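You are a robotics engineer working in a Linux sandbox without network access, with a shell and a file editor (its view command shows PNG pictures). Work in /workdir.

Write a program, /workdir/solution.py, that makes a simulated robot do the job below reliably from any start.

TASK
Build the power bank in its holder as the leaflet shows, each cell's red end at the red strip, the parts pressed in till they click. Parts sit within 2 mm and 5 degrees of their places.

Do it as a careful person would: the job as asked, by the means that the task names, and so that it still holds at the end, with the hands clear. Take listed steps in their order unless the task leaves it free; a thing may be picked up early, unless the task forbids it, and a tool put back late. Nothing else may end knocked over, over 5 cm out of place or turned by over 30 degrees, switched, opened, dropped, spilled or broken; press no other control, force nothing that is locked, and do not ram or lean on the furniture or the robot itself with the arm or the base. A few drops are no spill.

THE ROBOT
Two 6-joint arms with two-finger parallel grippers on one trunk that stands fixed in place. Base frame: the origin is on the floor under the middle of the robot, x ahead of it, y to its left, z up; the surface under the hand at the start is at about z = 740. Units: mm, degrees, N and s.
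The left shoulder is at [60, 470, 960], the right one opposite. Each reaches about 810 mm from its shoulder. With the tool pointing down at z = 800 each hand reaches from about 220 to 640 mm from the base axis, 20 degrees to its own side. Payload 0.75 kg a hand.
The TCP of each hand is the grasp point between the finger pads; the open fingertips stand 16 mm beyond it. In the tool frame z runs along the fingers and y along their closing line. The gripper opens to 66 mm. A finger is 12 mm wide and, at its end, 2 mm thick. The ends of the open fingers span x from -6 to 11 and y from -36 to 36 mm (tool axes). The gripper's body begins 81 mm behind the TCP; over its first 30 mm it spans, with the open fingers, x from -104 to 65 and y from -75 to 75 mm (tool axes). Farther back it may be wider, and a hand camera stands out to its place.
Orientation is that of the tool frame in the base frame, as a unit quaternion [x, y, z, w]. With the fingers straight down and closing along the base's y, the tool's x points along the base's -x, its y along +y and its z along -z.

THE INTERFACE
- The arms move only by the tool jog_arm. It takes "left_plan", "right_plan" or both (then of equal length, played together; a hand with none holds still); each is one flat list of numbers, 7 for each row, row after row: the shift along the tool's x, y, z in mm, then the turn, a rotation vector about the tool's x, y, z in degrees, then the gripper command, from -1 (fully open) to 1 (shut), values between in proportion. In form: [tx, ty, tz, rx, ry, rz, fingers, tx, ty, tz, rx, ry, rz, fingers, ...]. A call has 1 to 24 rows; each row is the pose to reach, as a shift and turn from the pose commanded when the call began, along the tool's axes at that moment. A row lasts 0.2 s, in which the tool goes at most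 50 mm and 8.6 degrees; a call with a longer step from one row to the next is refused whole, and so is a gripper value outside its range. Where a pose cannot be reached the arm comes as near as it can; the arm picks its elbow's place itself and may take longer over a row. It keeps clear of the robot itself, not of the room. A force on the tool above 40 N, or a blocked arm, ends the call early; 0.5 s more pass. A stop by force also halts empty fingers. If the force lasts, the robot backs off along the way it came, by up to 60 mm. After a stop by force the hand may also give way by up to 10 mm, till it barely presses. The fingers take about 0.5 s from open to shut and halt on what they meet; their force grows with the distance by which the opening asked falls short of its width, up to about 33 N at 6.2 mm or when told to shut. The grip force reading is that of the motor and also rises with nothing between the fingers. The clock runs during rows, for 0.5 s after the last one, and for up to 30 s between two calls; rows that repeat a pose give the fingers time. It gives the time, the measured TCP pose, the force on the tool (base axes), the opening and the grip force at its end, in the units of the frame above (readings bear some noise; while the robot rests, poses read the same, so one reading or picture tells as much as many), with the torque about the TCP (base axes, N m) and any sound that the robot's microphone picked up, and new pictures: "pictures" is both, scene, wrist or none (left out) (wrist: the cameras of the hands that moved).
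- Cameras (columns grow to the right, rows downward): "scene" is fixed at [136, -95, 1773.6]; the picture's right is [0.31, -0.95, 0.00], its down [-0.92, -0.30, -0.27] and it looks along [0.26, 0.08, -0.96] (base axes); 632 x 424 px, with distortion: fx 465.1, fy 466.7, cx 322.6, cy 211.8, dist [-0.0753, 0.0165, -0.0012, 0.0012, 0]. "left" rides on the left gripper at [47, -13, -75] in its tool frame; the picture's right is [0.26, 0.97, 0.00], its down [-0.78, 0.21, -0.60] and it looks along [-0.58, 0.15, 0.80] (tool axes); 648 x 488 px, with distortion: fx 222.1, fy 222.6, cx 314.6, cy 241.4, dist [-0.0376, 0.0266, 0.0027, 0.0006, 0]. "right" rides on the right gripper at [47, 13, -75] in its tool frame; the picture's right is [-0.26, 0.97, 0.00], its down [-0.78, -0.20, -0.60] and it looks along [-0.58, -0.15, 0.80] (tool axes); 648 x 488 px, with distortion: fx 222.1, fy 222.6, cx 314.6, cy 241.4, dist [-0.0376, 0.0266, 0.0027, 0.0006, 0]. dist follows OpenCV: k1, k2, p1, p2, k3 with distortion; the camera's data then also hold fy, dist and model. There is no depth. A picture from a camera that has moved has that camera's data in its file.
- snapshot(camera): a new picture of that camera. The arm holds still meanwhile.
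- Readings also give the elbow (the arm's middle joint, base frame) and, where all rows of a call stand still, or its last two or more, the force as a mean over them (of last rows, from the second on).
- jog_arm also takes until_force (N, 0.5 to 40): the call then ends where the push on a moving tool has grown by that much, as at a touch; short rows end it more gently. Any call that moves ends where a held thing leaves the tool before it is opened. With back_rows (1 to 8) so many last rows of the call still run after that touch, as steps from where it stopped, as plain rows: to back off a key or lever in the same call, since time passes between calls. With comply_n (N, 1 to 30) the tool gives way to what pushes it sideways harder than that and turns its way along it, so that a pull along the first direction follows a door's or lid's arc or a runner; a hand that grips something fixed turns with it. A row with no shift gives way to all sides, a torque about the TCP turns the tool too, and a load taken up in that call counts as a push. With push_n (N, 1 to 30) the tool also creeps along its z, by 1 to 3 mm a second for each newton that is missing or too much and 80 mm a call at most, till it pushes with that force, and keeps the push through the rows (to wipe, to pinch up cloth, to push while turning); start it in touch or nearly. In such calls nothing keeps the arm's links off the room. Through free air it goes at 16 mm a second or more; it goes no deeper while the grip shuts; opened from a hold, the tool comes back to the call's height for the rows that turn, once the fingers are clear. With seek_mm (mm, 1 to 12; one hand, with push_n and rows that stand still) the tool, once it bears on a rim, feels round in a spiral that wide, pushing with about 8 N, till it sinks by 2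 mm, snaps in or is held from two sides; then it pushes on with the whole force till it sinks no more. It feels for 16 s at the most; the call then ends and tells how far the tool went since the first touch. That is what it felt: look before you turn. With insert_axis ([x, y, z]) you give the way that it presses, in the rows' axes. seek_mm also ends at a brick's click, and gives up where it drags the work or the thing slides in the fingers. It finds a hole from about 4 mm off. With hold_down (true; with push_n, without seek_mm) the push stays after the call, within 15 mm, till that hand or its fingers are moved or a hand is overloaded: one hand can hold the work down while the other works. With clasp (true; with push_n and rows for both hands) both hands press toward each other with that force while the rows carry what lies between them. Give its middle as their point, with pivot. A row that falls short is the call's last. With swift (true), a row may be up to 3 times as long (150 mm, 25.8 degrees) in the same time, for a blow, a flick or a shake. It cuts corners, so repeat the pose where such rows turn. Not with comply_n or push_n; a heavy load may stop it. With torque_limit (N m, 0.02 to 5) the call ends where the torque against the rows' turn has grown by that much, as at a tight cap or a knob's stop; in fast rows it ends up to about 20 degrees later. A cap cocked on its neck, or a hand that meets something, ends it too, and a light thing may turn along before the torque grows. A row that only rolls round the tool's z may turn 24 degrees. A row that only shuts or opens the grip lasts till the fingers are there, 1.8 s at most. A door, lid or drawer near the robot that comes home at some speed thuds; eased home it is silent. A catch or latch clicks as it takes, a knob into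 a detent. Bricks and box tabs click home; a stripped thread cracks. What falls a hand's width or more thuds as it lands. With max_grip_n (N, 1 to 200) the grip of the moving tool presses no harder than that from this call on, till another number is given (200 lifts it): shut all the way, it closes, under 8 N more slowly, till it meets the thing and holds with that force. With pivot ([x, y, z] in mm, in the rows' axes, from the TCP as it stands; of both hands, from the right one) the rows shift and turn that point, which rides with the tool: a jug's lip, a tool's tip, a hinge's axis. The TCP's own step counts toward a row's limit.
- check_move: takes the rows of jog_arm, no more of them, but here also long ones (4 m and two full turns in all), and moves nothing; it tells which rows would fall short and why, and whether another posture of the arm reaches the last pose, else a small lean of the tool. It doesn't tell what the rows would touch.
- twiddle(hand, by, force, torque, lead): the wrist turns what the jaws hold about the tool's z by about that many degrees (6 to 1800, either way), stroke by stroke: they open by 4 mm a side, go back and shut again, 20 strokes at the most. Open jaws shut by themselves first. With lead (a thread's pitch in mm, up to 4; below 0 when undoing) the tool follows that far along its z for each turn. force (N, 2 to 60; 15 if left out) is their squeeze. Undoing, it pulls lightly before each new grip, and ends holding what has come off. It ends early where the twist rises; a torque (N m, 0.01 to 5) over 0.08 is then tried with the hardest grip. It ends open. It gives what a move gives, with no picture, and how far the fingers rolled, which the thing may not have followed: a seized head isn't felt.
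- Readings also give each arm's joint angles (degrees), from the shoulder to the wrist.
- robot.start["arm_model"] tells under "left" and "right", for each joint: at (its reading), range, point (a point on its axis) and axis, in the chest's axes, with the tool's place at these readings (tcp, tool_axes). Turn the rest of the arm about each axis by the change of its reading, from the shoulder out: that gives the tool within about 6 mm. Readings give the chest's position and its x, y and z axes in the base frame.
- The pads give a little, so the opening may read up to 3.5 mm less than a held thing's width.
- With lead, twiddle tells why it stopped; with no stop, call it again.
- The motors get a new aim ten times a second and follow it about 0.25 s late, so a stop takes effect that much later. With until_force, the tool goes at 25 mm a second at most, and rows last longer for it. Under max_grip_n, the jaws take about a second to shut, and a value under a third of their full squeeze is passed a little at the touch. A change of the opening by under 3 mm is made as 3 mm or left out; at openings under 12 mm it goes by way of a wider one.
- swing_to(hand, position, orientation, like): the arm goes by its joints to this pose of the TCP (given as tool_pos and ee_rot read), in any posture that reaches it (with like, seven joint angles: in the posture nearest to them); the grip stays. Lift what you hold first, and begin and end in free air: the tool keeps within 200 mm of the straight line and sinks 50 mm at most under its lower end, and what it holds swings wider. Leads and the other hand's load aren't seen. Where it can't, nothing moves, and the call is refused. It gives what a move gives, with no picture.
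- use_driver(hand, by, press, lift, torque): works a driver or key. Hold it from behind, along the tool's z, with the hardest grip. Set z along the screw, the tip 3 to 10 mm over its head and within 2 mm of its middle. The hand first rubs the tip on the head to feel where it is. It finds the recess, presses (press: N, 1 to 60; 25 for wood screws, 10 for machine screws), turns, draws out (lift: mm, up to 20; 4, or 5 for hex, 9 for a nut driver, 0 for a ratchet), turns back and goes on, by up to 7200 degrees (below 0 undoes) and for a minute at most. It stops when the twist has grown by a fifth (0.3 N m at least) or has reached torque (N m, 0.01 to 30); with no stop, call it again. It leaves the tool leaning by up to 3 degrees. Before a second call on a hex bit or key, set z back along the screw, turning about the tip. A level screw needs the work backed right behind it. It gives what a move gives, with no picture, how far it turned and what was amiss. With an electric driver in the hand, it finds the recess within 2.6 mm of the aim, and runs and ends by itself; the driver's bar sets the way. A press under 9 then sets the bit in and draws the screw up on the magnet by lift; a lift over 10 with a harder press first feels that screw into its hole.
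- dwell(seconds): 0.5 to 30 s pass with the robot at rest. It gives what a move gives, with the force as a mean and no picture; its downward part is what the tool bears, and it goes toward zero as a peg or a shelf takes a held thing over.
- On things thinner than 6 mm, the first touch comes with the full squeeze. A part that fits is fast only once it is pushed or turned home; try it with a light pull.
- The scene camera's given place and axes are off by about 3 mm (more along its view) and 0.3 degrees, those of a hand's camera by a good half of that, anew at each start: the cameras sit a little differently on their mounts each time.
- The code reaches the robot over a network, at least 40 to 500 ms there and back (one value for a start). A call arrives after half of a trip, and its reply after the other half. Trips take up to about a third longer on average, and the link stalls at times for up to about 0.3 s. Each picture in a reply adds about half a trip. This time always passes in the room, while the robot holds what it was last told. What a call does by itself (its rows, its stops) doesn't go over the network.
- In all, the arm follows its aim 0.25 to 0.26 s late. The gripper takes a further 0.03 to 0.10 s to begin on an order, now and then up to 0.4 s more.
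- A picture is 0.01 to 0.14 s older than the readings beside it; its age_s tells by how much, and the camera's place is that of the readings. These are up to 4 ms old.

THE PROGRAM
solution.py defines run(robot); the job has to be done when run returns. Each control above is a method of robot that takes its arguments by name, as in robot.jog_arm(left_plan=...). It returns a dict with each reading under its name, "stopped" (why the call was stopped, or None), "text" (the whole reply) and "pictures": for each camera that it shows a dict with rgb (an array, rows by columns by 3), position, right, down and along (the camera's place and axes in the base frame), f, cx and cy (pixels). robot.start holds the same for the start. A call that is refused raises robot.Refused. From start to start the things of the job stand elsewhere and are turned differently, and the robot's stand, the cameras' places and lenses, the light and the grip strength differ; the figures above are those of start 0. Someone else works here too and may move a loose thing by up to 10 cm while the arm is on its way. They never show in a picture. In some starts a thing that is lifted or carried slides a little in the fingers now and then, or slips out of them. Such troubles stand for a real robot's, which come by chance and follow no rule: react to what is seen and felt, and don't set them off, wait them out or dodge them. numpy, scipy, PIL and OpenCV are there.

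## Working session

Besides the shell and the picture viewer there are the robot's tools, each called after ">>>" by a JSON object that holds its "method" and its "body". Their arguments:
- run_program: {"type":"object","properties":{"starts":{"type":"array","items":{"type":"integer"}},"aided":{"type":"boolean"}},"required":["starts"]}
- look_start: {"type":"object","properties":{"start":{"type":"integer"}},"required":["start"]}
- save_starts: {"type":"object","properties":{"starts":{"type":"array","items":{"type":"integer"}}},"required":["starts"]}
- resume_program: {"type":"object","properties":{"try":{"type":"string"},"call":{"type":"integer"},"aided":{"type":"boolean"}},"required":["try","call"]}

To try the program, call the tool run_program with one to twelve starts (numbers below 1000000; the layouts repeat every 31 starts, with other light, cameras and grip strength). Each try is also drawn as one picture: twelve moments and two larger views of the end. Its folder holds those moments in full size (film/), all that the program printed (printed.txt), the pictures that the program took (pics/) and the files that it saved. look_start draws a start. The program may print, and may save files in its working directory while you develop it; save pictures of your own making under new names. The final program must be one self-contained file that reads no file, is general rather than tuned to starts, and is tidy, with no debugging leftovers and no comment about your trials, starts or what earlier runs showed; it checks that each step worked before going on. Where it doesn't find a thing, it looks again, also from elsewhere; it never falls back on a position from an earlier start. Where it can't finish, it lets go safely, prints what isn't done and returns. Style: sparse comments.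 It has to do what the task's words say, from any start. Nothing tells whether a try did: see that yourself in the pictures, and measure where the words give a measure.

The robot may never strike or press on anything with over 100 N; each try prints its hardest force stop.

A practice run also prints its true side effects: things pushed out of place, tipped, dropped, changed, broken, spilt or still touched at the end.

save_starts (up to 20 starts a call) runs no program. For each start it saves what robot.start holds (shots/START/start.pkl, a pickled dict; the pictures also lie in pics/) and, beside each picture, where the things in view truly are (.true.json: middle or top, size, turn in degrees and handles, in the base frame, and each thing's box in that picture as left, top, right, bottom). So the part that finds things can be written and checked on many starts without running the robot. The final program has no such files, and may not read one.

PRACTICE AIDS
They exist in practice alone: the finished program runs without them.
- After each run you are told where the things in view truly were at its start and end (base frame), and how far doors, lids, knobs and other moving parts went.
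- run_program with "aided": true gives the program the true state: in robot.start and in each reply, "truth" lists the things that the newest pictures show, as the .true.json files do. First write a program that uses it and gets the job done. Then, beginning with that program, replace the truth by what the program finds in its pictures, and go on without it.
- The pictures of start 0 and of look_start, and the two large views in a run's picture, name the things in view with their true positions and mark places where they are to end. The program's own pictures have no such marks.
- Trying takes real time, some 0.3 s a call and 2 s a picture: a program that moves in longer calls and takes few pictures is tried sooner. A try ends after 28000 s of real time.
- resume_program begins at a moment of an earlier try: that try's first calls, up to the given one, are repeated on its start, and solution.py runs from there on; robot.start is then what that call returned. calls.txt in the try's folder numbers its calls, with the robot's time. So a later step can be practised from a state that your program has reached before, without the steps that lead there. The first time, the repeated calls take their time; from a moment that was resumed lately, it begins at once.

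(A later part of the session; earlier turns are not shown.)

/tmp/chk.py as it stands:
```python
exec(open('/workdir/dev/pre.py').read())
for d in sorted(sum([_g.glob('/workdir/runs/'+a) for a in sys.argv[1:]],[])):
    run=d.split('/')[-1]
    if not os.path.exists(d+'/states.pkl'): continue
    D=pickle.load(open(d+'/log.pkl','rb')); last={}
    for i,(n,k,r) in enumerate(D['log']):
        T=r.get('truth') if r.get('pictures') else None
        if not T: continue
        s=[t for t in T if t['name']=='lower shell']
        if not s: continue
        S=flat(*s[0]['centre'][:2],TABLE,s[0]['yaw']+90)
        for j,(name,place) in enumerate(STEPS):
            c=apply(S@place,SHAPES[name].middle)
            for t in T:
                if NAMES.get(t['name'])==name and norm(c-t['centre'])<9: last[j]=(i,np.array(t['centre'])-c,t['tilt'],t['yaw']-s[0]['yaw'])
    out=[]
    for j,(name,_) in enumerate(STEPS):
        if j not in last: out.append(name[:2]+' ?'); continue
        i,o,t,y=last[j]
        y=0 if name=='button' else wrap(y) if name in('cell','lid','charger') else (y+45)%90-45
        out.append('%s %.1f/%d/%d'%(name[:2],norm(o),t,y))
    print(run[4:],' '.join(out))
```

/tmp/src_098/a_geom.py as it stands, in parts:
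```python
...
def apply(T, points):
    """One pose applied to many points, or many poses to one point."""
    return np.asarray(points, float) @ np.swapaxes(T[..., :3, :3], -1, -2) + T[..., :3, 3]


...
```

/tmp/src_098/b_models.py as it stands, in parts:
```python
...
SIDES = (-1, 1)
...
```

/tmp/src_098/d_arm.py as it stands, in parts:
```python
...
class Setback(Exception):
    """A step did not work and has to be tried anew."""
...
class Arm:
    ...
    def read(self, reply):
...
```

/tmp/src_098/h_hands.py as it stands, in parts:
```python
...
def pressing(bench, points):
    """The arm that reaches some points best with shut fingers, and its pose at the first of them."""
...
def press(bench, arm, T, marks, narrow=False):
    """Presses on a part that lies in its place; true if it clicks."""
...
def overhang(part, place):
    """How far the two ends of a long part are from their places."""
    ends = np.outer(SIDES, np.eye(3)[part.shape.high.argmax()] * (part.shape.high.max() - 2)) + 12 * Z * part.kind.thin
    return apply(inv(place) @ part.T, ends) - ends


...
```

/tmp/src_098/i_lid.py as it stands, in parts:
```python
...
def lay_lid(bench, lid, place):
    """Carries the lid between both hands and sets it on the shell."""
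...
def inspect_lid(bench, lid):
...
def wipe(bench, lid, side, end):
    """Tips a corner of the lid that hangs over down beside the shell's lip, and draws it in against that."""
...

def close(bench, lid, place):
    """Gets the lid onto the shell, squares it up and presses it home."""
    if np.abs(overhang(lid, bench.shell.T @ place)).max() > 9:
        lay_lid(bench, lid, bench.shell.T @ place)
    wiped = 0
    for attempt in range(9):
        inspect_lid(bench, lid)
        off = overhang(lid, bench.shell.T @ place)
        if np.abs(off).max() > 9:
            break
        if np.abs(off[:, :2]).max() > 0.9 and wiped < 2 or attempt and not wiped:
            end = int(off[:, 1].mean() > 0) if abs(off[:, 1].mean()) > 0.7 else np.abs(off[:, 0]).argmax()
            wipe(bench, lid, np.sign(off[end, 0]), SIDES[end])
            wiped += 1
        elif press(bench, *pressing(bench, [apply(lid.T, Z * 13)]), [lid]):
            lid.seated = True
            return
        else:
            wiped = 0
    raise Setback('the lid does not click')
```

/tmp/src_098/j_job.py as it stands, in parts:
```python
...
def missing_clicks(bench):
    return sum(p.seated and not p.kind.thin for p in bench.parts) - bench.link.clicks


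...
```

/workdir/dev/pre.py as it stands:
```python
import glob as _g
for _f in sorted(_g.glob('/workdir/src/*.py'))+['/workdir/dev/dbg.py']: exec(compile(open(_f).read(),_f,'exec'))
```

```bash
cd /workdir && cat dev/ed.py && python - <<'EOF'
p='/workdir/src/i_lid.py'
s=open(p).read()
i=s.index('def close(')
s=s[:i]+'''def close(bench, lid, place):
    """Gets the lid onto the shell, squares it up and presses it home till it stays there."""
    if np.abs(overhang(lid, bench.shell.T @ place)).max() > 9:
        lay_lid(bench, lid, bench.shell.T @ place)
    wiped, clicked = 0, False
    for attempt in range(9):
        inspect_lid(bench, lid)
        off = overhang(lid, bench.shell.T @ place)
        if np.abs(off).max() > 9:
            raise Setback('the lid is not on the shell')
        if np.abs(off[:, :2]).max() > 0.9 and wiped < 2 or attempt and not wiped and not clicked:
            end = int(off[:, 1].mean() > 0) if abs(off[:, 1].mean()) > 0.7 else np.abs(off[:, 0]).argmax()
            wipe(bench, lid, np.sign(off[end, 0]), SIDES[end])
            wiped += 1
        else:
            wiped, clicked = 0, press(bench, *pressing(bench, [apply(lid.T, Z * 13)]), [lid]) or clicked
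            if missing_clicks(bench) < 0:
                break
    if not clicked and missing_clicks(bench) >= 0:
        raise Setback('the lid does not click')
    lid.seated = True
'''
open(p,'w').write(s)
EOF
grep -n "^def \|^class " src/hh_awkward.py; cat src/hh_awkward.py; grep -h "pop" runs/09[0-9]*/trace.txt | head -20
```

```text
def sub(f,a,b,n=1):
    f='/workdir/'+f if not f.startswith('/') else f
    s=open(f).read(); assert a in s,(f,a[:60]); open(f,'w').write(s.replace(a,b,n))
def between(f,a,b,new):
    """replaces from marker a up to (not including) marker b; b=None is the end of file"""
    f='/workdir/'+f
    s=open(f).read(); i=s.index(a); j=len(s) if b is None else s.index(b,i+1); open(f,'w').write(s[:i]+new+s[j:])
A,B,C,D,E,F,G,H,I,J=['src/'+n+'.py' for n in 'a_geom b_models c_vision d_arm e_parts f_bench g_plan h_hands i_lid j_job'.split()]
5:def set_down(bench, arm):
21:def pinches(bench, part, step):
33:def fetch(bench, part):
50:def shoves(part):
61:def shove(bench, part):


# ---------------------------------------------------------------- parts that lie where no proper grip gets at them

def set_down(bench, arm):
    """Puts the held part on a free spot of the table, as it is held."""
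    around, grid = bench.obstacles(), np.mgrid[-180:60:20, -280:281:20, 0:1].reshape(3, -1).T + bench.holder.T[:3, 3]
    ways = [shifted(turned(arm.tool, Z * yaw, arm.tip), -arm.tip) for yaw in (0, -30, 30, -60, 60, -90, 90)]
    spots = np.vstack([shifted(T, grid + Z * (0.5 - lowest(bench.loaded(arm, T)))) for T in ways])
    strains = bench.strain(arm, spots)
    for room, limit in ((25, 1), (14, 3), (7, 8), (2, 30)):
        for T in (spots[k] for k in np.argsort(strains) if strains[k] < limit):
            if clearance(bench.loaded(arm, T)[::-1], around, room) >= room:
                bench.travel(arm, hover(arm, T, 25))
                glide(arm, T, step=3, free=False)
                let_go(arm, 10)
                return rise(arm, 40)
    raise Setback('no spot is free')


def pinches(bench, part, step):
    """All grips on a lying part that an arm can take, the best first."""
    points, options = apply(part.T, part.shape.points), []
    for arm, up in itertools.product(bench.arms, np.arange(0, min(part.middle[2] - part.foot - 0.5, 5), 1.5)):
        for T, cost in zip(*stances(bench, arm, part.middle + Z * up, step)):
            width, (x, y, z) = np.ptp(points @ T[:3, 1]), np.abs(T[:3, 1] @ part.T[:3, :3])
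            skew = 1 - max(x, y, z, np.hypot(x, y) * (part.kind.axis is not None))
            if skew < 0.07:  # pinched more askew, it would shoot away
                options.append((cost + width / 2 + up + 60 * skew, Step('pick', arm, inv(part.T) @ T, width, part.T)))
    return [step for _, step in sorted(options, key=lambda option: option[0])]


def fetch(bench, part):
    """Pinches a part in whatever way works and puts it down where there is room; false if there is no way."""
    around = bench.obstacles(part)
    for grid, room in ((3, 3), (3, 0.2), (1, 0.2), (1, -1.5)):
        for step in pinches(bench, part, grid):
            if all(clearance([body], around, 3) >= room for body in hand(part.T @ step.grip, step.width + part.kind.room)[::-1]):
                bench.tried.append((step.arm, part.T @ step.grip))
                bench.park(bench.other(step.arm))
                grasp(bench, part, step)
                step.arm.width = max(step.arm.opening + 1, 6)
                check_grip(step.arm)
                lift(bench, step.arm)
                set_down(bench, step.arm)
                return True
    return False


def shoves(part):
    """Where the tips may be set to slide a part, which way, and how hard they bear down: behind it, or on top of a block."""
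    if part.name != 'cell':
        ways, corners = [turn(Z * yaw) @ X for yaw in range(0, 360, 15)], apply(part.T, part.shape.points) - part.middle
        return [(part.middle + way * ((corners @ way).min() - 8), way, 0) for way in ways] + \
               [(part.middle + Z * (corners[:, 2].max() + 2), way, 5) for way in ways[::2]]
    frame = flat(*part.middle, heading(part.T[:3, 0]))
    ways = [((-40, y, -2), X) for y in (0, -3, 3, -6, 6)] + [((x, -17, -2), Y) for x in (0, -27, 27)]
    return [(apply(frame, np.multiply(point, (side, side, 1))), frame[:3, :3] @ way * side, 0) for point, way in ways for side in SIDES]


def shove(bench, part):
    """Slides a part with shut fingers to where there is more room; false if there is no way."""
    around, options = [b for b in bench.obstacles(part) if norm(b.middle - part.middle) < b.shape.radius + 220], []
    skin = np.vstack([apply(b.T, b.shape.skin[::5]) for b in hand(np.eye(4), 0)])
    spine = part.middle + np.outer(np.linspace(-0.75, 0.75, 5), part.T[:3, 0] * part.shape.high[0])

    def room(shift):
        return clearance([Body(part.shape, shifted(part.T, shift))], around, 1)

    def trouble(shift):
        free = np.min([b.distances(spine + shift + 18 * Z, 30) for b in around], 0)
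        far = min(norm((part.middle + shift - arm.shoulder)[:2]) for arm in bench.arms)
        return max(far - 640, 0) / 4 - (free.max() + free.mean()) / 2
    for (tip, way, force), arm in itertools.product(shoves(part), bench.arms):
        T, cost = stances(bench, arm, tip)
        for shift in np.outer(range(0, 100, 15), way):
            points = skin @ T[:, :3, :3].swapaxes(1, 2) + T[:, None, :3, 3] + shift
            tight = 4 - np.min([b.distances(points, 4).min(1) for b in around], 0)
            cost = np.maximum(cost, strain(arm.joints_for(shifted(T, shift))) + tight ** 3)
            T, cost = T[cost < 30], cost[cost < 30]
            if not len(T) or room(shift + Z) < min(room(Z), 0) - 1 or not bench.on_mat(part.middle + shift) and shift[0] < 0:
                break
            if trouble(shift) < trouble(0 * Z) - 1:
                own = trouble(shift) + norm(shift) / 30 + norm(np.cross(tip - part.middle, way)) / 4
                options += [(own + cost[k] / 3, arm, T[k], shift, force) for k in np.argsort(cost)[:8]]
    for _, arm, T, shift, force in sorted(options, key=lambda option: option[0]):
        if (force or clearance(hand(T, 0), [part]) > -2) and \
                all(clearance(hand(shifted(T, s), 0), around, 2) > 1.5 for s in [*np.linspace(shift, 0, 7), 20 * Z, shift + 20 * Z]):
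            bench.tried.append((arm, T))
            bench.park(bench.other(arm))
            T = reach(bench, part, Step('shove', arm, inv(part.T) @ T, 0, part.T), 0)
            for arm.push, end in ((-force * Z, T), (unit(shift) * force / 2 - force * Z, shifted(T, shift))):
                glide(arm, end, step=3, free=False)
            arm.push, part.T = np.zeros(3), shifted(part.T, shift)
            rise(arm, 40)
            return True
    return False
```

```bash
cd /workdir && ./e <<'EOF'
sub(I, " or attempt and not wiped and not clicked:", " or attempt and not wiped:")
EOF
./mk r1 "loud=0,fails=20"
```

```text
(no output)
```

>>> {"method": "run_program", "body": {"starts": [327,328,329,330,331,332], "aided": true}}

```text
start 327: the program ran to its end; ended at 1323 s after 555 calls; force stops 0; side effects: none; picture: runs/105_start327/film.png
truly, at the start (base frame, mm): red contact strip middle [590.0, 246.0, 754.0], turned -87.0 degrees; white contact strip middle [544.0, 244.0, 754.0], turned -87.0 degrees; protection board middle [526.0, -188.0, 754.0], turned -92.0 degrees; round cell middle [279.0, 391.0, 749.0], turned -79.0 degrees; round cell middle [368.0, 283.0, 757.0], turned 160.0 degrees; round cell middle [289.0, 185.0, 749.0], turned -3.0 degrees; round cell middle [450.0, 341.0, 753.0], turned -53.0 degrees; round cell middle [465.0, 241.0, 755.0], turned -87.0 degrees; round cell middle [515.0, 175.0, 755.0], turned -1.0 degrees; charger board middle [496.0, -270.0, 759.0], turned -96.0 degrees; charge gauge middle [588.0, -174.0, 745.0], turned -12.0 degrees; power button middle [609.0, -221.0, 744.0], turned -112.0 degrees; torch module middle [634.0, -314.0, 745.0], turned 10.0 degrees; upper shell middle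 [322.0, 17.0, 767.0], turned -107.0 degrees; parts board middle [472.0, 241.0, 746.0], turned -87.0 degrees; thumb nut middle [400.0, 395.0, 758.0], turned -90.0 degrees
truly, at the end (base frame, mm): upper shell middle [485.0, 15.0, 773.0], turned -90.0 degrees; thumb nut middle [400.0, 495.0, 758.0], turned -90.0 degrees; thumb nut middle [400.0, 445.0, 758.0], turned -90.0 degrees; thumb nut middle [400.0, 545.0, 758.0], turned -90.0 degrees; rubber cushion middle [448.0, 495.0, 755.0], turned -90.0 degrees; thumb nut middle [400.0, 395.0, 758.0], turned -90.0 degrees; rubber cushion middle [448.0, 445.0, 755.0], turned -90.0 degrees; stop peg middle [492.0, 495.0, 760.0], turned -90.0 degrees; stop peg middle [492.0, 445.0, 760.0], turned -90.0 degrees; rubber cushion middle [448.0, 545.0, 755.0], turned -90.0 degrees; rubber cushion middle [448.0, 395.0, 755.0], turned -90.0 degrees; stop peg middle [492.0, 395.0, 760.0], turned -90.0 degrees; parts board middle [490.0, 470.0, 748.0], turned -90.0 degrees; cross bar middle [535.0, 470.0, 759.0], turned 0.0 degrees; cross bar middle [579.0, 470.0, 759.0], turned 0.0 degrees; clamp base middle [475.0, 695.0, 770.0], turned -90.0 degrees
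The power bank is built.
steps ch74 to112 ga159 bu203 gu237 re279 wh312 ce352 ce385 ce412 ce447 ce478 ce505 li551 | clicks 11 calls 555 cpu 118

start 328: the program ran to its end; ended at 2319 s after 909 calls; force stops 0; side effects: none; picture: runs/105_start328/film.png
truly, at the start (base frame, mm): red contact strip middle [638.0, 94.0, 754.0], turned -90.0 degrees; white contact strip middle [592.0, 95.0, 754.0], turned -90.0 degrees; protection board middle [655.0, -312.0, 754.0], turned -81.0 degrees; round cell middle [320.0, 115.0, 749.0], turned 60.0 degrees; round cell middle [321.0, 66.0, 749.0], turned 133.0 degrees; round cell middle [326.0, -8.0, 749.0], turned -88.0 degrees; round cell middle [510.0, 209.0, 749.0], turned -94.0 degrees; round cell middle [454.0, 107.0, 755.0], turned 17.0 degrees; round cell middle [447.0, 38.0, 755.0], turned -178.0 degrees; charger board middle [641.0, -398.0, 759.0], turned -85.0 degrees; charge gauge middle [572.0, -5.0, 748.0], turned -29.0 degrees; power button middle [395.0, -323.0, 744.0], turned 109.0 degrees; torch module middle [627.0, -89.0, 745.0], turned -177.0 degrees; upper shell middle [388.0, -146.0, 767.0], turned -71.0 degrees; lower shell middle [535.0, -135.0, 762.0], turned -90.0 degrees; thumb nut middle [450.0, 245.0, 758.0], turned -90.0 degrees
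truly, at the end (base frame, mm): upper shell middle [535.0, -135.0, 773.0], turned -90.0 degrees; thumb nut middle [450.0, 395.0, 758.0], turned -90.0 degrees; thumb nut middle [450.0, 344.0, 758.0], turned -90.0 degrees; rubber cushion middle [498.0, 395.0, 755.0], turned -90.0 degrees; stop peg middle [542.0, 395.0, 760.0], turned -90.0 degrees; rubber cushion middle [498.0, 345.0, 755.0], turned -91.0 degrees; clamp base middle [525.0, 545.0, 770.0], turned -90.0 degrees; thumb nut middle [450.0, 295.0, 758.0], turned -90.0 degrees; stop peg middle [542.0, 345.0, 760.0], turned -91.0 degrees; rubber cushion middle [498.0, 295.0, 755.0], turned -90.0 degrees; stop peg middle [542.0, 295.0, 760.0], turned -90.0 degrees; parts board middle [540.0, 320.0, 748.0], turned -90.0 degrees; thumb nut middle [450.0, 245.0, 758.0], turned -91.0 degrees; cross bar middle [585.0, 320.0, 759.0], turned 0.0 degrees; parts board middle [590.0, -358.0, 747.0], turned -81.0 degrees; rubber cushion middle [498.0, 245.0, 755.0], turned -90.0 degrees
77 SETBACK in pick the torch is not where it was
89 SETBACK in pick the torch is not where it was
146 SETBACK in pick the gauge is not where it was
169 SETBACK in pick the gauge is not where it was
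198 SET DOWN
198 FETCH True
322 SETBACK in seat the button does not go in
332 SETBACK in pick the button is not where it was
405 SETBACK in seat the button does not go in
The power bank is built.
steps ch70 to137 ga246 bu453 gu487 re545 wh597 ce645 ce677 ce733 ce785 ce819 ce862 li905 | clicks 11 calls 909 cpu 190

start 329: the program ran to its end; ended at 1818 s after 760 calls; force stops 1, the hardest at 40 N; side effects: none; picture: runs/105_start329/film.png
truly, at the start (base frame, mm): red contact strip middle [628.0, 200.0, 754.0], turned -90.0 degrees; white contact strip middle [582.0, 200.0, 754.0], turned -90.0 degrees; protection board middle [574.0, -238.0, 754.0], turned -101.0 degrees; round cell middle [319.0, 236.0, 749.0], turned 88.0 degrees; round cell middle [290.0, 102.0, 749.0], turned 46.0 degrees; round cell middle [478.0, 79.0, 749.0], turned 108.0 degrees; round cell middle [510.0, 305.0, 749.0], turned 102.0 degrees; round cell middle [503.0, 200.0, 755.0], turned -90.0 degrees; round cell middle [503.0, 146.0, 755.0], turned 90.0 degrees; charger board middle [532.0, -314.0, 759.0], turned -105.0 degrees; charge gauge middle [624.0, -18.0, 745.0], turned 68.0 degrees; power button middle [603.0, -180.0, 744.0], turned 73.0 degrees; torch module middle [474.0, -81.0, 745.0], turned -107.0 degrees; upper shell middle [370.0, -13.0, 767.0], turned -82.0 degrees; lower shell middle [535.0, -35.0, 762.0], turned -90.0 degrees; parts board middle [497.0, -258.0, 747.0], turned -101.0 degrees
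truly, at the end (base frame, mm): upper shell middle [535.0, -35.0, 773.0], turned -90.0 degrees; thumb nut middle [450.0, 495.0, 758.0], turned -90.0 degrees; thumb nut middle [450.0, 445.0, 758.0], turned -90.0 degrees; thumb nut middle [450.0, 395.0, 758.0], turned -90.0 degrees; rubber cushion middle [498.0, 495.0, 755.0], turned -90.0 degrees; rubber cushion middle [498.0, 445.0, 755.0], turned -90.0 degrees; thumb nut middle [450.0, 345.0, 758.0], turned -90.0 degrees; rubber cushion middle [498.0, 395.0, 755.0], turned -90.0 degrees; stop peg middle [542.0, 495.0, 760.0], turned -90.0 degrees; stop peg middle [542.0, 445.0, 760.0], turned -90.0 degrees; stop peg middle [542.0, 395.0, 760.0], turned -90.0 degrees; rubber cushion middle [498.0, 345.0, 755.0], turned -90.0 degrees; parts board middle [540.0, 420.0, 748.0], turned -90.0 degrees; stop peg middle [542.0, 345.0, 760.0], turned -90.0 degrees; cross bar middle [585.0, 420.0, 759.0], turned 0.0 degrees; clamp base middle [525.0, 645.0, 770.0], turned -90.0 degrees
117 SETBACK in fetch the gauge is not where it was
137 SET DOWN
137 FETCH True
268 SETBACK in seat the button does not go in
The power bank is built.
steps ch71 to112 ga180 bu312 gu357 re429 wh465 ce505 ce557 ce603 ce653 ce685 ce716 li756 | clicks 11 calls 760 cpu 161

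start 330: the program ran to its end; ended at 1581 s after 678 calls; force stops 2, the hardest at 41 N; side effects: none; picture: runs/105_start330/film.png
truly, at the start (base frame, mm): red contact strip middle [578.0, 250.0, 754.0], turned -90.0 degrees; white contact strip middle [532.0, 250.0, 754.0], turned -90.0 degrees; protection board middle [539.0, -190.0, 754.0], turned -90.0 degrees; round cell middle [332.0, 436.0, 749.0], turned -113.0 degrees; round cell middle [355.0, 250.0, 755.0], turned 90.0 degrees; round cell middle [259.0, 271.0, 749.0], turned 177.0 degrees; round cell middle [453.0, 304.0, 755.0], turned -90.0 degrees; round cell middle [453.0, 250.0, 755.0], turned -90.0 degrees; round cell middle [397.0, 158.0, 754.0], turned -178.0 degrees; charger board middle [512.0, -273.0, 759.0], turned -94.0 degrees; charge gauge middle [595.0, 28.0, 745.0], turned 111.0 degrees; power button middle [569.0, -89.0, 744.0], turned 102.0 degrees; torch module middle [300.0, -193.0, 745.0], turned 146.0 degrees; upper shell middle [328.0, 31.0, 767.0], turned -108.0 degrees; parts board middle [460.0, 250.0, 746.0], turned -90.0 degrees; thumb nut middle [400.0, 395.0, 758.0], turned -90.0 degrees
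truly, at the end (base frame, mm): upper shell middle [485.0, 15.0, 773.0], turned -90.0 degrees; thumb nut middle [400.0, 495.0, 758.0], turned -90.0 degrees; thumb nut middle [400.0, 445.0, 758.0], turned -90.0 degrees; thumb nut middle [400.0, 545.0, 758.0], turned -90.0 degrees; rubber cushion middle [448.0, 495.0, 755.0], turned -90.0 degrees; rubber cushion middle [448.0, 445.0, 755.0], turned -90.0 degrees; thumb nut middle [400.0, 395.0, 758.0], turned -90.0 degrees; stop peg middle [492.0, 495.0, 760.0], turned -90.0 degrees; stop peg middle [492.0, 445.0, 760.0], turned -90.0 degrees; rubber cushion middle [448.0, 545.0, 755.0], turned -90.0 degrees; rubber cushion middle [448.0, 395.0, 755.0], turned -90.0 degrees; stop peg middle [492.0, 545.0, 760.0], turned -90.0 degrees; stop peg middle [492.0, 395.0, 760.0], turned -90.0 degrees; parts board middle [490.0, 470.0, 748.0], turned -90.0 degrees; cross bar middle [535.0, 470.0, 759.0], turned 0.0 degrees; cross bar middle [579.0, 470.0, 759.0], turned 0.0 degrees
244 SETBACK in seat the button does not go in
253 SET DOWN
564 SETBACK in pick stopped in row 8 (left hand): the held thing left the tool; the commanded pose is now the measured one
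The power bank is built.
steps ch76 to118 ga163 bu316 gu353 re390 wh428 ce462 ce490 ce524 ce556 ce598 ce631 li674 | clicks 11 calls 678 cpu 141

start 331: the program ran to its end; ended at 1607 s after 677 calls; force stops 0; side effects: none; picture: runs/105_start331/film.png
truly, at the start (base frame, mm): red contact strip middle [650.0, 201.0, 754.0], turned -91.0 degrees; white contact strip middle [604.0, 202.0, 754.0], turned -91.0 degrees; protection board middle [505.0, -217.0, 754.0], turned -81.0 degrees; round cell middle [401.0, 288.0, 755.0], turned 105.0 degrees; round cell middle [340.0, 202.0, 749.0], turned 173.0 degrees; round cell middle [319.0, 17.0, 749.0], turned 175.0 degrees; round cell middle [526.0, 258.0, 755.0], turned -91.0 degrees; round cell middle [535.0, 143.0, 757.0], turned 71.0 degrees; round cell middle [464.0, 67.0, 749.0], turned -6.0 degrees; charger board middle [492.0, -303.0, 759.0], turned -85.0 degrees; charge gauge middle [600.0, -268.0, 745.0], turned 138.0 degrees; power button middle [625.0, 34.0, 744.0], turned -172.0 degrees; torch module middle [660.0, -144.0, 745.0], turned 8.0 degrees; upper shell middle [391.0, -42.0, 767.0], turned -86.0 degrees; lower shell middle [535.0, -35.0, 762.0], turned -90.0 degrees; parts board middle [440.0, -263.0, 747.0], turned -81.0 degrees
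truly, at the end (base frame, mm): upper shell middle [535.0, -35.0, 773.0], turned -90.0 degrees; thumb nut middle [450.0, 495.0, 758.0], turned -90.0 degrees; thumb nut middle [450.0, 445.0, 758.0], turned -90.0 degrees; thumb nut middle [450.0, 395.0, 758.0], turned -90.0 degrees; rubber cushion middle [498.0, 495.0, 755.0], turned -90.0 degrees; rubber cushion middle [498.0, 445.0, 755.0], turned -90.0 degrees; thumb nut middle [450.0, 345.0, 758.0], turned -90.0 degrees; rubber cushion middle [498.0, 395.0, 755.0], turned -90.0 degrees; stop peg middle [542.0, 495.0, 760.0], turned -90.0 degrees; stop peg middle [542.0, 445.0, 760.0], turned -90.0 degrees; stop peg middle [542.0, 395.0, 760.0], turned -90.0 degrees; rubber cushion middle [498.0, 345.0, 755.0], turned -90.0 degrees; parts board middle [540.0, 420.0, 748.0], turned -90.0 degrees; stop peg middle [542.0, 345.0, 760.0], turned -90.0 degrees; cross bar middle [585.0, 420.0, 759.0], turned 0.0 degrees; parts board middle [439.0, -263.0, 747.0], turned -81.0 degrees
89 LOOKED OVER 1 0
218 SET DOWN
218 FETCH True
The power bank is built.
steps ch74 to136 ga198 bu266 gu296 re349 wh385 ce438 ce493 ce532 ce572 ce603 ce634 li673 | clicks 11 calls 677 cpu 135

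start 332: the program ran to its end; ended at 1784 s after 711 calls; force stops 2, the hardest at 40 N; side effects: none; picture: runs/105_start332/film.png
truly, at the start (base frame, mm): red contact strip middle [628.0, 250.0, 754.0], turned -90.0 degrees; white contact strip middle [582.0, 250.0, 754.0], turned -90.0 degrees; protection board middle [633.0, -205.0, 754.0], turned -93.0 degrees; round cell middle [405.0, 304.0, 755.0], turned -90.0 degrees; round cell middle [342.0, 243.0, 753.0], turned 119.0 degrees; round cell middle [309.0, 198.0, 749.0], turned 127.0 degrees; round cell middle [503.0, 304.0, 755.0], turned -90.0 degrees; round cell middle [489.0, 215.0, 755.0], turned -82.0 degrees; round cell middle [453.0, 79.0, 749.0], turned 180.0 degrees; charger board middle [602.0, -286.0, 759.0], turned -97.0 degrees; charge gauge middle [362.0, -268.0, 745.0], turned 128.0 degrees; power button middle [408.0, 94.0, 744.0], turned -18.0 degrees; torch module middle [493.0, -171.0, 751.0], turned -130.0 degrees; upper shell middle [369.0, -72.0, 767.0], turned -111.0 degrees; thumb nut middle [450.0, 395.0, 758.0], turned -90.0 degrees; parts board middle [510.0, 250.0, 746.0], turned -90.0 degrees
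truly, at the end (base frame, mm): upper shell middle [535.0, 15.0, 773.0], turned -90.0 degrees; thumb nut middle [450.0, 445.0, 758.0], turned -90.0 degrees; thumb nut middle [450.0, 495.0, 758.0], turned -90.0 degrees; thumb nut middle [450.0, 395.0, 758.0], turned -90.0 degrees; thumb nut middle [450.0, 545.0, 758.0], turned -90.0 degrees; rubber cushion middle [498.0, 445.0, 755.0], turned -90.0 degrees; rubber cushion middle [498.0, 495.0, 755.0], turned -90.0 degrees; rubber cushion middle [498.0, 395.0, 755.0], turned -90.0 degrees; rubber cushion middle [498.0, 545.0, 755.0], turned -90.0 degrees; stop peg middle [542.0, 445.0, 760.0], turned -90.0 degrees; stop peg middle [542.0, 495.0, 760.0], turned -90.0 degrees; stop peg middle [542.0, 395.0, 760.0], turned -90.0 degrees; stop peg middle [542.0, 545.0, 760.0], turned -90.0 degrees; parts board middle [540.0, 470.0, 748.0], turned -90.0 degrees; cross bar middle [585.0, 470.0, 759.0], turned 0.0 degrees; cross bar middle [629.0, 470.0, 759.0], turned 0.0 degrees
252 SETBACK in seat the button does not go in
317 SETBACK in seat the guard has shifted in the fingers
The power bank is built.
steps ch80 to127 ga171 bu298 gu368 re407 wh446 ce482 ce530 ce574 ce606 ce640 ce673 li707 | clicks 11 calls 711 cpu 135
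```

```bash
cd /workdir && python /tmp/chk.py '105*' 2>&1 | tail; sed -n '/^7[0-9] /,/^200 /p' runs/105_start328/trace.txt | cut -c1-190 | awk '$1<100 || ($1>137 && $1<172)' | grep -v "look \[" | head -60
```

```text
start327 ch 0.5/0/0 to 1.2/0/-1 ga 1.0/0/0 bu 2.1/0/0 gu 0.5/0/0 re 0.6/0/0 wh 0.6/0/0 ce 1.1/9/-1 ce 0.4/28/0 ce 0.4/6/1 ce 0.4/9/0 ce 0.4/39/0 ce 0.4/134/179 li 1.8/0/0
start328 ch 0.5/0/0 to 1.2/0/1 ga 1.0/0/0 bu 1.6/0/0 gu 1.1/0/0 re 1.2/0/0 wh 1.1/0/0 ce 1.1/5/0 ce 1.1/5/0 ce 0.4/151/-180 ce 0.4/9/1 ce 0.4/84/2 ce 0.4/142/-180 li 2.1/0/-1
start329 ch 0.5/0/0 to 1.9/0/0 ga 1.4/0/0 bu 2.1/0/0 gu 1.1/0/0 re 0.6/0/0 wh 0.6/0/0 ce 1.1/155/-179 ce 0.4/17/0 ce 0.4/8/0 ce 0.4/163/-180 ce 0.4/122/-180 ce 0.4/30/1 li 2.1/0/0
start330 ch 0.5/0/-1 to 1.2/0/0 ga 1.0/0/-1 bu 1.6/0/0 gu 0.5/0/0 re 1.4/0/0 wh 0.6/0/0 ce 1.1/4/1 ce 1.1/30/0 ce 0.4/6/0 ce 0.4/17/0 ce 0.4/8/0 ce 0.4/110/-180 li 1.6/0/0
start331 ch 0.5/0/0 to 1.2/0/-1 ga 1.0/0/0 bu 1.6/0/0 gu 1.1/0/0 re 0.6/0/0 wh 0.6/0/0 ce 1.1/17/-1 ce 1.1/3/-1 ce 0.4/28/-1 ce 0.4/40/0 ce 0.4/28/0 ce 0.4/45/1 li 1.8/0/-1
start332 ch 0.5/0/-1 to 1.2/0/0 ga 1.4/0/-1 bu 1.6/0/0 gu 1.1/0/0 re 0.6/0/0 wh 0.6/0/0 ce 1.1/31/0 ce 1.1/141/-180 ce 0.4/17/0 ce 0.4/17/0 ce 0.4/107/178 ce 0.4/45/0 li 1.8/0/-1
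70  pressed home charger True
70 DONE charger
76 EXAMINE torch True [626.  -89.6 745. ] z[-0.06  1.    0.  ] h147 true [627 -89 745] t90 y-177 740-750
76 PLAN torch pick:r/24@-1L-16 rest:r/24@-1 pick:r/54@-1 seat:r/36@-1
77  refit [ 2.   0.6 -3.2] [ 0. -0. -0.] sc 1.07 sh 0.82 [628.  -89.  741.8] z[-0.05  1.    0.  ] h55 true [627 -89 745] t90 y-177 740-750
77 SETBACK in pick the torch is not where it was
87 EXAMINE torch True [627.  -88.1 745. ] z[-0.05  1.    0.  ] h99 true [627 -89 745] t90 y-177 740-750
87 PLAN torch pick:r/24@-1L-16 rest:r/24@-1 pick:r/54@-1 seat:r/36@-1
88  refit [ 1.1 -1.2 -3.2] [ 0. -0. -0.] sc 1.07 sh 0.81 [628.1 -89.3 741.8] z[-0.04  1.    0.  ] h28 true [627 -89 745] t90 y-177 740-750
89  refit [ 0.2 -0.  -0.1] [-0. -0.  0.] sc 1.09 sh 0.91 [628.3 -89.3 741.7] z[-0.04  1.   -0.  ] h-2 true [627 -89 745] t90 y-177 740-750
89 SETBACK in pick the torch is not where it was
99 EXAMINE torch True [626.7 -89.1 745. ] z[-0.06  1.    0.  ] h116 true [627 -89 745] t90 y-177 740-750
99 PLAN torch pick:r/36@1 rest:r/36@1 pick:r/54@-1 seat:r/36@-1
143 EXAMINE gauge True [570.4  -6.4 745.4] z[-0.87  0.5  -0.  ] h-120 true [572  -5 748] t112 y-29 740-756
143 PLAN gauge pick:r/24@-0L-10 rest:r/24@-0 pick:r/42@0 rest:r/48@0 pick:r/0@0 seat:r/0@0
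146  refit [ 3.3 -0.1 -0.6] [0. 0. 0.] sc 0.89 sh 0.96 [573.7  -6.6 744.8] z[-0.87  0.49  0.  ] h60 true [572  -5 748] t112 y-29 740-756
146 SETBACK in pick the gauge is not where it was
157 EXAMINE gauge True [573.1  -5.5 747.8] z[-0.82  0.46  0.34] h-119 true [572  -5 748] t112 y-29 740-756
168 EXAMINE gauge True [573.3  -2.7 745.4] z[-0.87  0.49  0.  ] h-119 true [572  -5 748] t112 y-29 740-756
168 PLAN gauge pick:r/36@-1 rest:r/36@-1 pick:r/42@0 rest:r/48@0 pick:r/0@0 seat:r/0@0
169  refit [ 5.4 -1.9 -3.8] [-0. -0. -0.] sc 0.34 sh 0.37 [578.7  -4.6 741.6] z[-0.87  0.49 -0.  ] h60 true [572  -5 748] t112 y-29 740-756
169 SETBACK in pick the gauge is not where it was
```

>>> {"method": "run_program", "body": {"starts": [339,340,341,342,343,344], "aided": true}}

```text
start 339: the program ran to its end; ended at 1951 s after 850 calls; force stops 0; side effects: none; picture: runs/106_start339/film.png
truly, at the start (base frame, mm): red contact strip middle [640.0, 187.0, 754.0], turned -92.0 degrees; white contact strip middle [595.0, 189.0, 754.0], turned -92.0 degrees; protection board middle [524.0, -250.0, 754.0], turned -95.0 degrees; round cell middle [420.0, 250.0, 755.0], turned -92.0 degrees; round cell middle [326.0, 236.0, 749.0], turned -76.0 degrees; round cell middle [325.0, 169.0, 749.0], turned -162.0 degrees; round cell middle [574.0, 279.0, 754.0], turned -168.0 degrees; round cell middle [515.0, 192.0, 755.0], turned -92.0 degrees; round cell middle [510.0, 92.0, 752.0], turned 122.0 degrees; charger board middle [490.0, -330.0, 759.0], turned -99.0 degrees; charge gauge middle [696.0, -348.0, 745.0], turned -139.0 degrees; power button middle [410.0, -250.0, 750.0], turned -35.0 degrees; torch module middle [319.0, 55.0, 745.0], turned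 -165.0 degrees; upper shell middle [395.0, -49.0, 767.0], turned -98.0 degrees; lower shell middle [535.0, -35.0, 762.0], turned -90.0 degrees; parts board middle [449.0, -279.0, 747.0], turned -95.0 degrees
truly, at the end (base frame, mm): upper shell middle [535.0, -35.0, 773.0], turned -90.0 degrees; thumb nut middle [450.0, 445.0, 758.0], turned -90.0 degrees; thumb nut middle [450.0, 495.0, 758.0], turned -90.0 degrees; thumb nut middle [450.0, 395.0, 758.0], turned -90.0 degrees; rubber cushion middle [498.0, 445.0, 755.0], turned -90.0 degrees; rubber cushion middle [498.0, 495.0, 755.0], turned -90.0 degrees; thumb nut middle [450.0, 345.0, 758.0], turned -90.0 degrees; rubber cushion middle [498.0, 395.0, 755.0], turned -90.0 degrees; stop peg middle [542.0, 445.0, 760.0], turned -90.0 degrees; stop peg middle [542.0, 495.0, 760.0], turned -90.0 degrees; stop peg middle [542.0, 395.0, 760.0], turned -90.0 degrees; rubber cushion middle [498.0, 345.0, 755.0], turned -90.0 degrees; parts board middle [540.0, 420.0, 748.0], turned -90.0 degrees; stop peg middle [542.0, 345.0, 760.0], turned -90.0 degrees; cross bar middle [585.0, 420.0, 759.0], turned 0.0 degrees; parts board middle [449.0, -279.0, 747.0], turned -95.0 degrees
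266 SETBACK in seat the button does not go in
610 SETBACK in seat an arm is off its way
704 SETBACK in seat the cell does not go in
778 SETBACK in seat an arm is off its way
The power bank is built.
steps ch77 to121 ga187 bu312 gu360 re403 wh442 ce489 ce538 ce592 ce635 ce746 ce805 li846 | clicks 11 calls 850 cpu 185

start 340: the program ran to its end; ended at 1681 s after 703 calls; force stops 1, the hardest at 40 N; side effects: none; picture: runs/106_start340/film.png
truly, at the start (base frame, mm): red contact strip middle [630.0, 251.0, 754.0], turned -90.0 degrees; white contact strip middle [584.0, 251.0, 754.0], turned -90.0 degrees; protection board middle [587.0, -197.0, 754.0], turned -91.0 degrees; round cell middle [390.0, 446.0, 749.0], turned 76.0 degrees; round cell middle [349.0, 236.0, 753.0], turned 139.0 degrees; round cell middle [366.0, 136.0, 749.0], turned -88.0 degrees; round cell middle [461.0, 312.0, 755.0], turned 3.0 degrees; round cell middle [544.0, 264.0, 755.0], turned 169.0 degrees; round cell middle [463.0, 203.0, 756.0], turned -104.0 degrees; charger board middle [558.0, -280.0, 759.0], turned -95.0 degrees; charge gauge middle [642.0, 64.0, 745.0], turned -98.0 degrees; power button middle [611.0, -154.0, 750.0], turned 72.0 degrees; torch module middle [611.0, -97.0, 745.0], turned -49.0 degrees; upper shell middle [375.0, 5.0, 767.0], turned -125.0 degrees; thumb nut middle [450.0, 395.0, 758.0], turned -90.0 degrees; rubber cushion middle [498.0, 395.0, 755.0], turned -90.0 degrees
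truly, at the end (base frame, mm): red contact strip middle [569.0, 36.0, 767.0], turned -90.0 degrees; protection board middle [534.0, -34.0, 767.0], turned 180.0 degrees; round cell middle [535.0, 47.0, 767.0], turned 91.0 degrees; round cell middle [535.0, 3.0, 768.0], turned -90.0 degrees; round cell middle [535.0, 69.0, 767.0], turned -90.0 degrees; round cell middle [535.0, 25.0, 767.0], turned -89.0 degrees; round cell middle [535.0, -19.0, 768.0], turned -91.0 degrees; charger board middle [535.0, -56.0, 762.0], turned -90.0 degrees; charge gauge middle [535.0, -49.0, 768.0], turned -90.0 degrees; torch module middle [561.0, -60.0, 767.0], turned 90.0 degrees; upper shell middle [507.0, 25.0, 774.0], turned -96.0 degrees; thumb nut middle [450.0, 495.0, 758.0], turned -90.0 degrees; thumb nut middle [450.0, 445.0, 758.0], turned -90.0 degrees; thumb nut middle [450.0, 545.0, 758.0], turned -90.0 degrees; thumb nut middle [450.0, 395.0, 758.0], turned -90.0 degrees; rubber cushion middle [498.0, 495.0, 755.0], turned -90.0 degrees
147 SET DOWN
147 FETCH True
271 SETBACK in seat the button does not go in
479 SETBACK in pick a pose is out of reach
634 SETBACK in pick stopped in row 8 (left hand): the held thing left the tool; the commanded pose is now the measured one
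696 SETBACK in inspect_lid the lid is not on the shell
Stopped, since the lid cannot be reached.
Not put in: lid.
steps ch76 to122 ga201 bu321 gu368 re412 wh444 ce478 ce518 ce559 ce593 ce626 ce672 | clicks 10 calls 703 cpu 152

start 341: the program ran to its end; ended at 1666 s after 728 calls; force stops 0; side effects: none; picture: runs/106_start341/film.png
truly, at the start (base frame, mm): red contact strip middle [578.0, 150.0, 754.0], turned -90.0 degrees; white contact strip middle [532.0, 150.0, 754.0], turned -90.0 degrees; protection board middle [436.0, -268.0, 754.0], turned -80.0 degrees; round cell middle [286.0, 220.0, 753.0], turned 79.0 degrees; round cell middle [376.0, 128.0, 757.0], turned 56.0 degrees; round cell middle [281.0, 99.0, 749.0], turned -178.0 degrees; round cell middle [433.0, 259.0, 749.0], turned -89.0 degrees; round cell middle [453.0, 150.0, 755.0], turned -90.0 degrees; round cell middle [397.0, 47.0, 749.0], turned -78.0 degrees; charger board middle [424.0, -354.0, 759.0], turned -84.0 degrees; charge gauge middle [594.0, -186.0, 745.0], turned 37.0 degrees; power button middle [577.0, -67.0, 744.0], turned 90.0 degrees; torch module middle [627.0, -103.0, 745.0], turned 94.0 degrees; upper shell middle [321.0, -87.0, 767.0], turned -102.0 degrees; lower shell middle [485.0, -85.0, 762.0], turned -90.0 degrees; parts board middle [372.0, -315.0, 747.0], turned -80.0 degrees
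truly, at the end (base frame, mm): upper shell middle [485.0, -85.0, 773.0], turned -90.0 degrees; thumb nut middle [400.0, 445.0, 758.0], turned -90.0 degrees; thumb nut middle [400.0, 395.0, 758.0], turned -90.0 degrees; rubber cushion middle [448.0, 445.0, 755.0], turned -90.0 degrees; stop peg middle [492.0, 445.0, 760.0], turned -90.0 degrees; rubber cushion middle [448.0, 395.0, 755.0], turned -90.0 degrees; stop peg middle [492.0, 395.0, 760.0], turned -90.0 degrees; thumb nut middle [400.0, 345.0, 758.0], turned -90.0 degrees; rubber cushion middle [448.0, 345.0, 755.0], turned -90.0 degrees; stop peg middle [492.0, 345.0, 760.0], turned -90.0 degrees; clamp base middle [475.0, 595.0, 770.0], turned -90.0 degrees; parts board middle [490.0, 370.0, 748.0], turned -90.0 degrees; cross bar middle [535.0, 370.0, 759.0], turned 0.0 degrees; thumb nut middle [400.0, 295.0, 758.0], turned -90.0 degrees; parts board middle [373.0, -314.0, 747.0], turned -80.0 degrees; rubber cushion middle [448.0, 295.0, 755.0], turned -90.0 degrees
232 SETBACK in seat the button does not go in
The power bank is built.
steps ch69 to114 ga157 bu278 gu311 re381 wh416 ce454 ce501 ce548 ce606 ce643 ce673 li724 | clicks 11 calls 728 cpu 143

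start 342: the program ran to its end; ended at 1487 s after 622 calls; force stops 0; side effects: none; picture: runs/106_start342/film.png
truly, at the start (base frame, mm): red contact strip middle [629.0, 192.0, 754.0], turned -88.0 degrees; white contact strip middle [584.0, 190.0, 754.0], turned -89.0 degrees; protection board middle [549.0, -252.0, 754.0], turned -93.0 degrees; round cell middle [322.0, 288.0, 749.0], turned 17.0 degrees; round cell middle [406.0, 186.0, 755.0], turned 92.0 degrees; round cell middle [326.0, 115.0, 749.0], turned -14.0 degrees; round cell middle [570.0, 248.0, 755.0], turned 165.0 degrees; round cell middle [504.0, 189.0, 755.0], turned -88.0 degrees; round cell middle [530.0, 132.0, 757.0], turned 66.0 degrees; charger board middle [518.0, -333.0, 759.0], turned -97.0 degrees; charge gauge middle [393.0, -233.0, 751.0], turned -158.0 degrees; power button middle [671.0, -176.0, 744.0], turned -121.0 degrees; torch module middle [338.0, -197.0, 745.0], turned 87.0 degrees; upper shell middle [415.0, -78.0, 767.0], turned -81.0 degrees; parts board middle [476.0, -283.0, 747.0], turned -93.0 degrees; lower shell middle [535.0, -35.0, 762.0], turned -90.0 degrees
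truly, at the end (base frame, mm): upper shell middle [535.0, -35.0, 773.0], turned -90.0 degrees; thumb nut middle [450.0, 445.0, 758.0], turned -90.0 degrees; thumb nut middle [450.0, 495.0, 758.0], turned -90.0 degrees; thumb nut middle [450.0, 395.0, 758.0], turned -90.0 degrees; rubber cushion middle [498.0, 445.0, 755.0], turned -90.0 degrees; rubber cushion middle [498.0, 495.0, 755.0], turned -90.0 degrees; thumb nut middle [450.0, 345.0, 758.0], turned -90.0 degrees; rubber cushion middle [498.0, 395.0, 755.0], turned -90.0 degrees; stop peg middle [542.0, 445.0, 760.0], turned -90.0 degrees; stop peg middle [542.0, 495.0, 760.0], turned -90.0 degrees; stop peg middle [542.0, 395.0, 760.0], turned -90.0 degrees; rubber cushion middle [498.0, 345.0, 755.0], turned -90.0 degrees; parts board middle [540.0, 420.0, 748.0], turned -90.0 degrees; stop peg middle [542.0, 345.0, 760.0], turned -90.0 degrees; cross bar middle [585.0, 420.0, 759.0], turned 0.0 degrees; parts board middle [475.0, -283.0, 747.0], turned -93.0 degrees
56 SETBACK in seat stopped in row 3 (right hand): the held thing left the tool; the commanded pose is now the measured one
The power bank is built.
steps ch75 to122 ga172 bu211 gu249 re293 wh333 ce386 ce435 ce481 ce516 ce551 ce580 li618 | clicks 11 calls 622 cpu 130

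start 343: the program ran to its end; ended at 1435 s after 611 calls; force stops 0; side effects: none; picture: runs/106_start343/film.png
truly, at the start (base frame, mm): red contact strip middle [659.0, 247.0, 754.0], turned -90.0 degrees; white contact strip middle [613.0, 247.0, 754.0], turned -90.0 degrees; protection board middle [656.0, -185.0, 754.0], turned -93.0 degrees; round cell middle [400.0, 313.0, 755.0], turned 149.0 degrees; round cell middle [467.0, 223.0, 757.0], turned 153.0 degrees; round cell middle [331.0, 217.0, 749.0], turned -171.0 degrees; round cell middle [535.0, 302.0, 755.0], turned -90.0 degrees; round cell middle [534.0, 248.0, 755.0], turned -90.0 degrees; round cell middle [547.0, 165.0, 755.0], turned 79.0 degrees; charger board middle [625.0, -267.0, 759.0], turned -96.0 degrees; charge gauge middle [409.0, -277.0, 745.0], turned -107.0 degrees; power button middle [553.0, -198.0, 750.0], turned 138.0 degrees; torch module middle [544.0, -158.0, 751.0], turned -173.0 degrees; upper shell middle [359.0, 29.0, 767.0], turned -95.0 degrees; lower shell middle [535.0, 15.0, 762.0], turned -90.0 degrees; parts board middle [582.0, -217.0, 747.0], turned -93.0 degrees
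truly, at the end (base frame, mm): upper shell middle [535.0, 15.0, 773.0], turned -90.0 degrees; thumb nut middle [450.0, 445.0, 758.0], turned -90.0 degrees; thumb nut middle [450.0, 395.0, 758.0], turned -90.0 degrees; rubber cushion middle [498.0, 445.0, 755.0], turned -90.0 degrees; rubber cushion middle [498.0, 395.0, 755.0], turned -90.0 degrees; stop peg middle [542.0, 445.0, 760.0], turned -90.0 degrees; stop peg middle [542.0, 395.0, 760.0], turned -90.0 degrees; parts board middle [540.0, 470.0, 748.0], turned -90.0 degrees; cross bar middle [585.0, 470.0, 759.0], turned 0.0 degrees; cross bar middle [629.0, 470.0, 759.0], turned 0.0 degrees; parts board middle [540.0, 249.0, 746.0], turned -90.0 degrees; parts board middle [580.0, -217.0, 747.0], turned -93.0 degrees
The power bank is built.
steps ch75 to127 ga181 bu221 gu273 re312 wh346 ce396 ce427 ce461 ce496 ce529 ce564 li607 | clicks 11 calls 611 cpu 128

start 344: the program ran to its end; ended at 2306 s after 782 calls; force stops 3, the hardest at 40 N; side effects: none; picture: runs/106_start344/film.png
truly, at the start (base frame, mm): red contact strip middle [628.0, 200.0, 754.0], turned -90.0 degrees; white contact strip middle [582.0, 200.0, 754.0], turned -90.0 degrees; protection board middle [628.0, -230.0, 754.0], turned -85.0 degrees; round cell middle [408.0, 280.0, 755.0], turned 79.0 degrees; round cell middle [321.0, 249.0, 749.0], turned 86.0 degrees; round cell middle [320.0, 136.0, 749.0], turned 176.0 degrees; round cell middle [503.0, 254.0, 755.0], turned -90.0 degrees; round cell middle [444.0, 185.0, 755.0], turned -65.0 degrees; round cell middle [502.0, 89.0, 749.0], turned -67.0 degrees; charger board middle [609.0, -315.0, 759.0], turned -89.0 degrees; charge gauge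 middle [644.0, -74.0, 745.0], turned -68.0 degrees; power button middle [645.0, -171.0, 744.0], turned 98.0 degrees; torch module middle [421.0, -223.0, 745.0], turned -37.0 degrees; upper shell middle [375.0, -78.0, 767.0], turned -98.0 degrees; thumb nut middle [450.0, 345.0, 758.0], turned -90.0 degrees; parts board middle [510.0, 200.0, 746.0], turned -90.0 degrees
truly, at the end (base frame, mm): upper shell middle [535.0, -35.0, 773.0], turned -90.0 degrees; thumb nut middle [450.0, 445.0, 758.0], turned -90.0 degrees; thumb nut middle [450.0, 495.0, 758.0], turned -90.0 degrees; thumb nut middle [450.0, 395.0, 758.0], turned -90.0 degrees; rubber cushion middle [498.0, 445.0, 755.0], turned -90.0 degrees; rubber cushion middle [498.0, 495.0, 755.0], turned -90.0 degrees; thumb nut middle [450.0, 345.0, 758.0], turned -90.0 degrees; rubber cushion middle [498.0, 395.0, 755.0], turned -90.0 degrees; stop peg middle [542.0, 445.0, 760.0], turned -90.0 degrees; stop peg middle [542.0, 495.0, 760.0], turned -90.0 degrees; stop peg middle [542.0, 395.0, 760.0], turned -90.0 degrees; rubber cushion middle [498.0, 345.0, 755.0], turned -90.0 degrees; parts board middle [540.0, 420.0, 748.0], turned -90.0 degrees; stop peg middle [542.0, 345.0, 760.0], turned -90.0 degrees; cross bar middle [585.0, 420.0, 759.0], turned 0.0 degrees; clamp base middle [525.0, 645.0, 770.0], turned -90.0 degrees
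207 SET DOWN
207 FETCH True
280 SETBACK in seat the button does not go in
731 SETBACK in lay_lid stopped in row 5 (right hand): the force on the tool passed its limit at 40 N (the readings are from after the
749 SETBACK in wipe stopped in row 4 (left hand): the force on the tool passed its limit at 40 N (the readings are from after the 
The power bank is built.
steps ch73 to114 ga188 bu326 gu361 re416 wh453 ce504 ce553 ce601 ce646 ce681 ce714 li778 | clicks 11 calls 782 cpu 162
```

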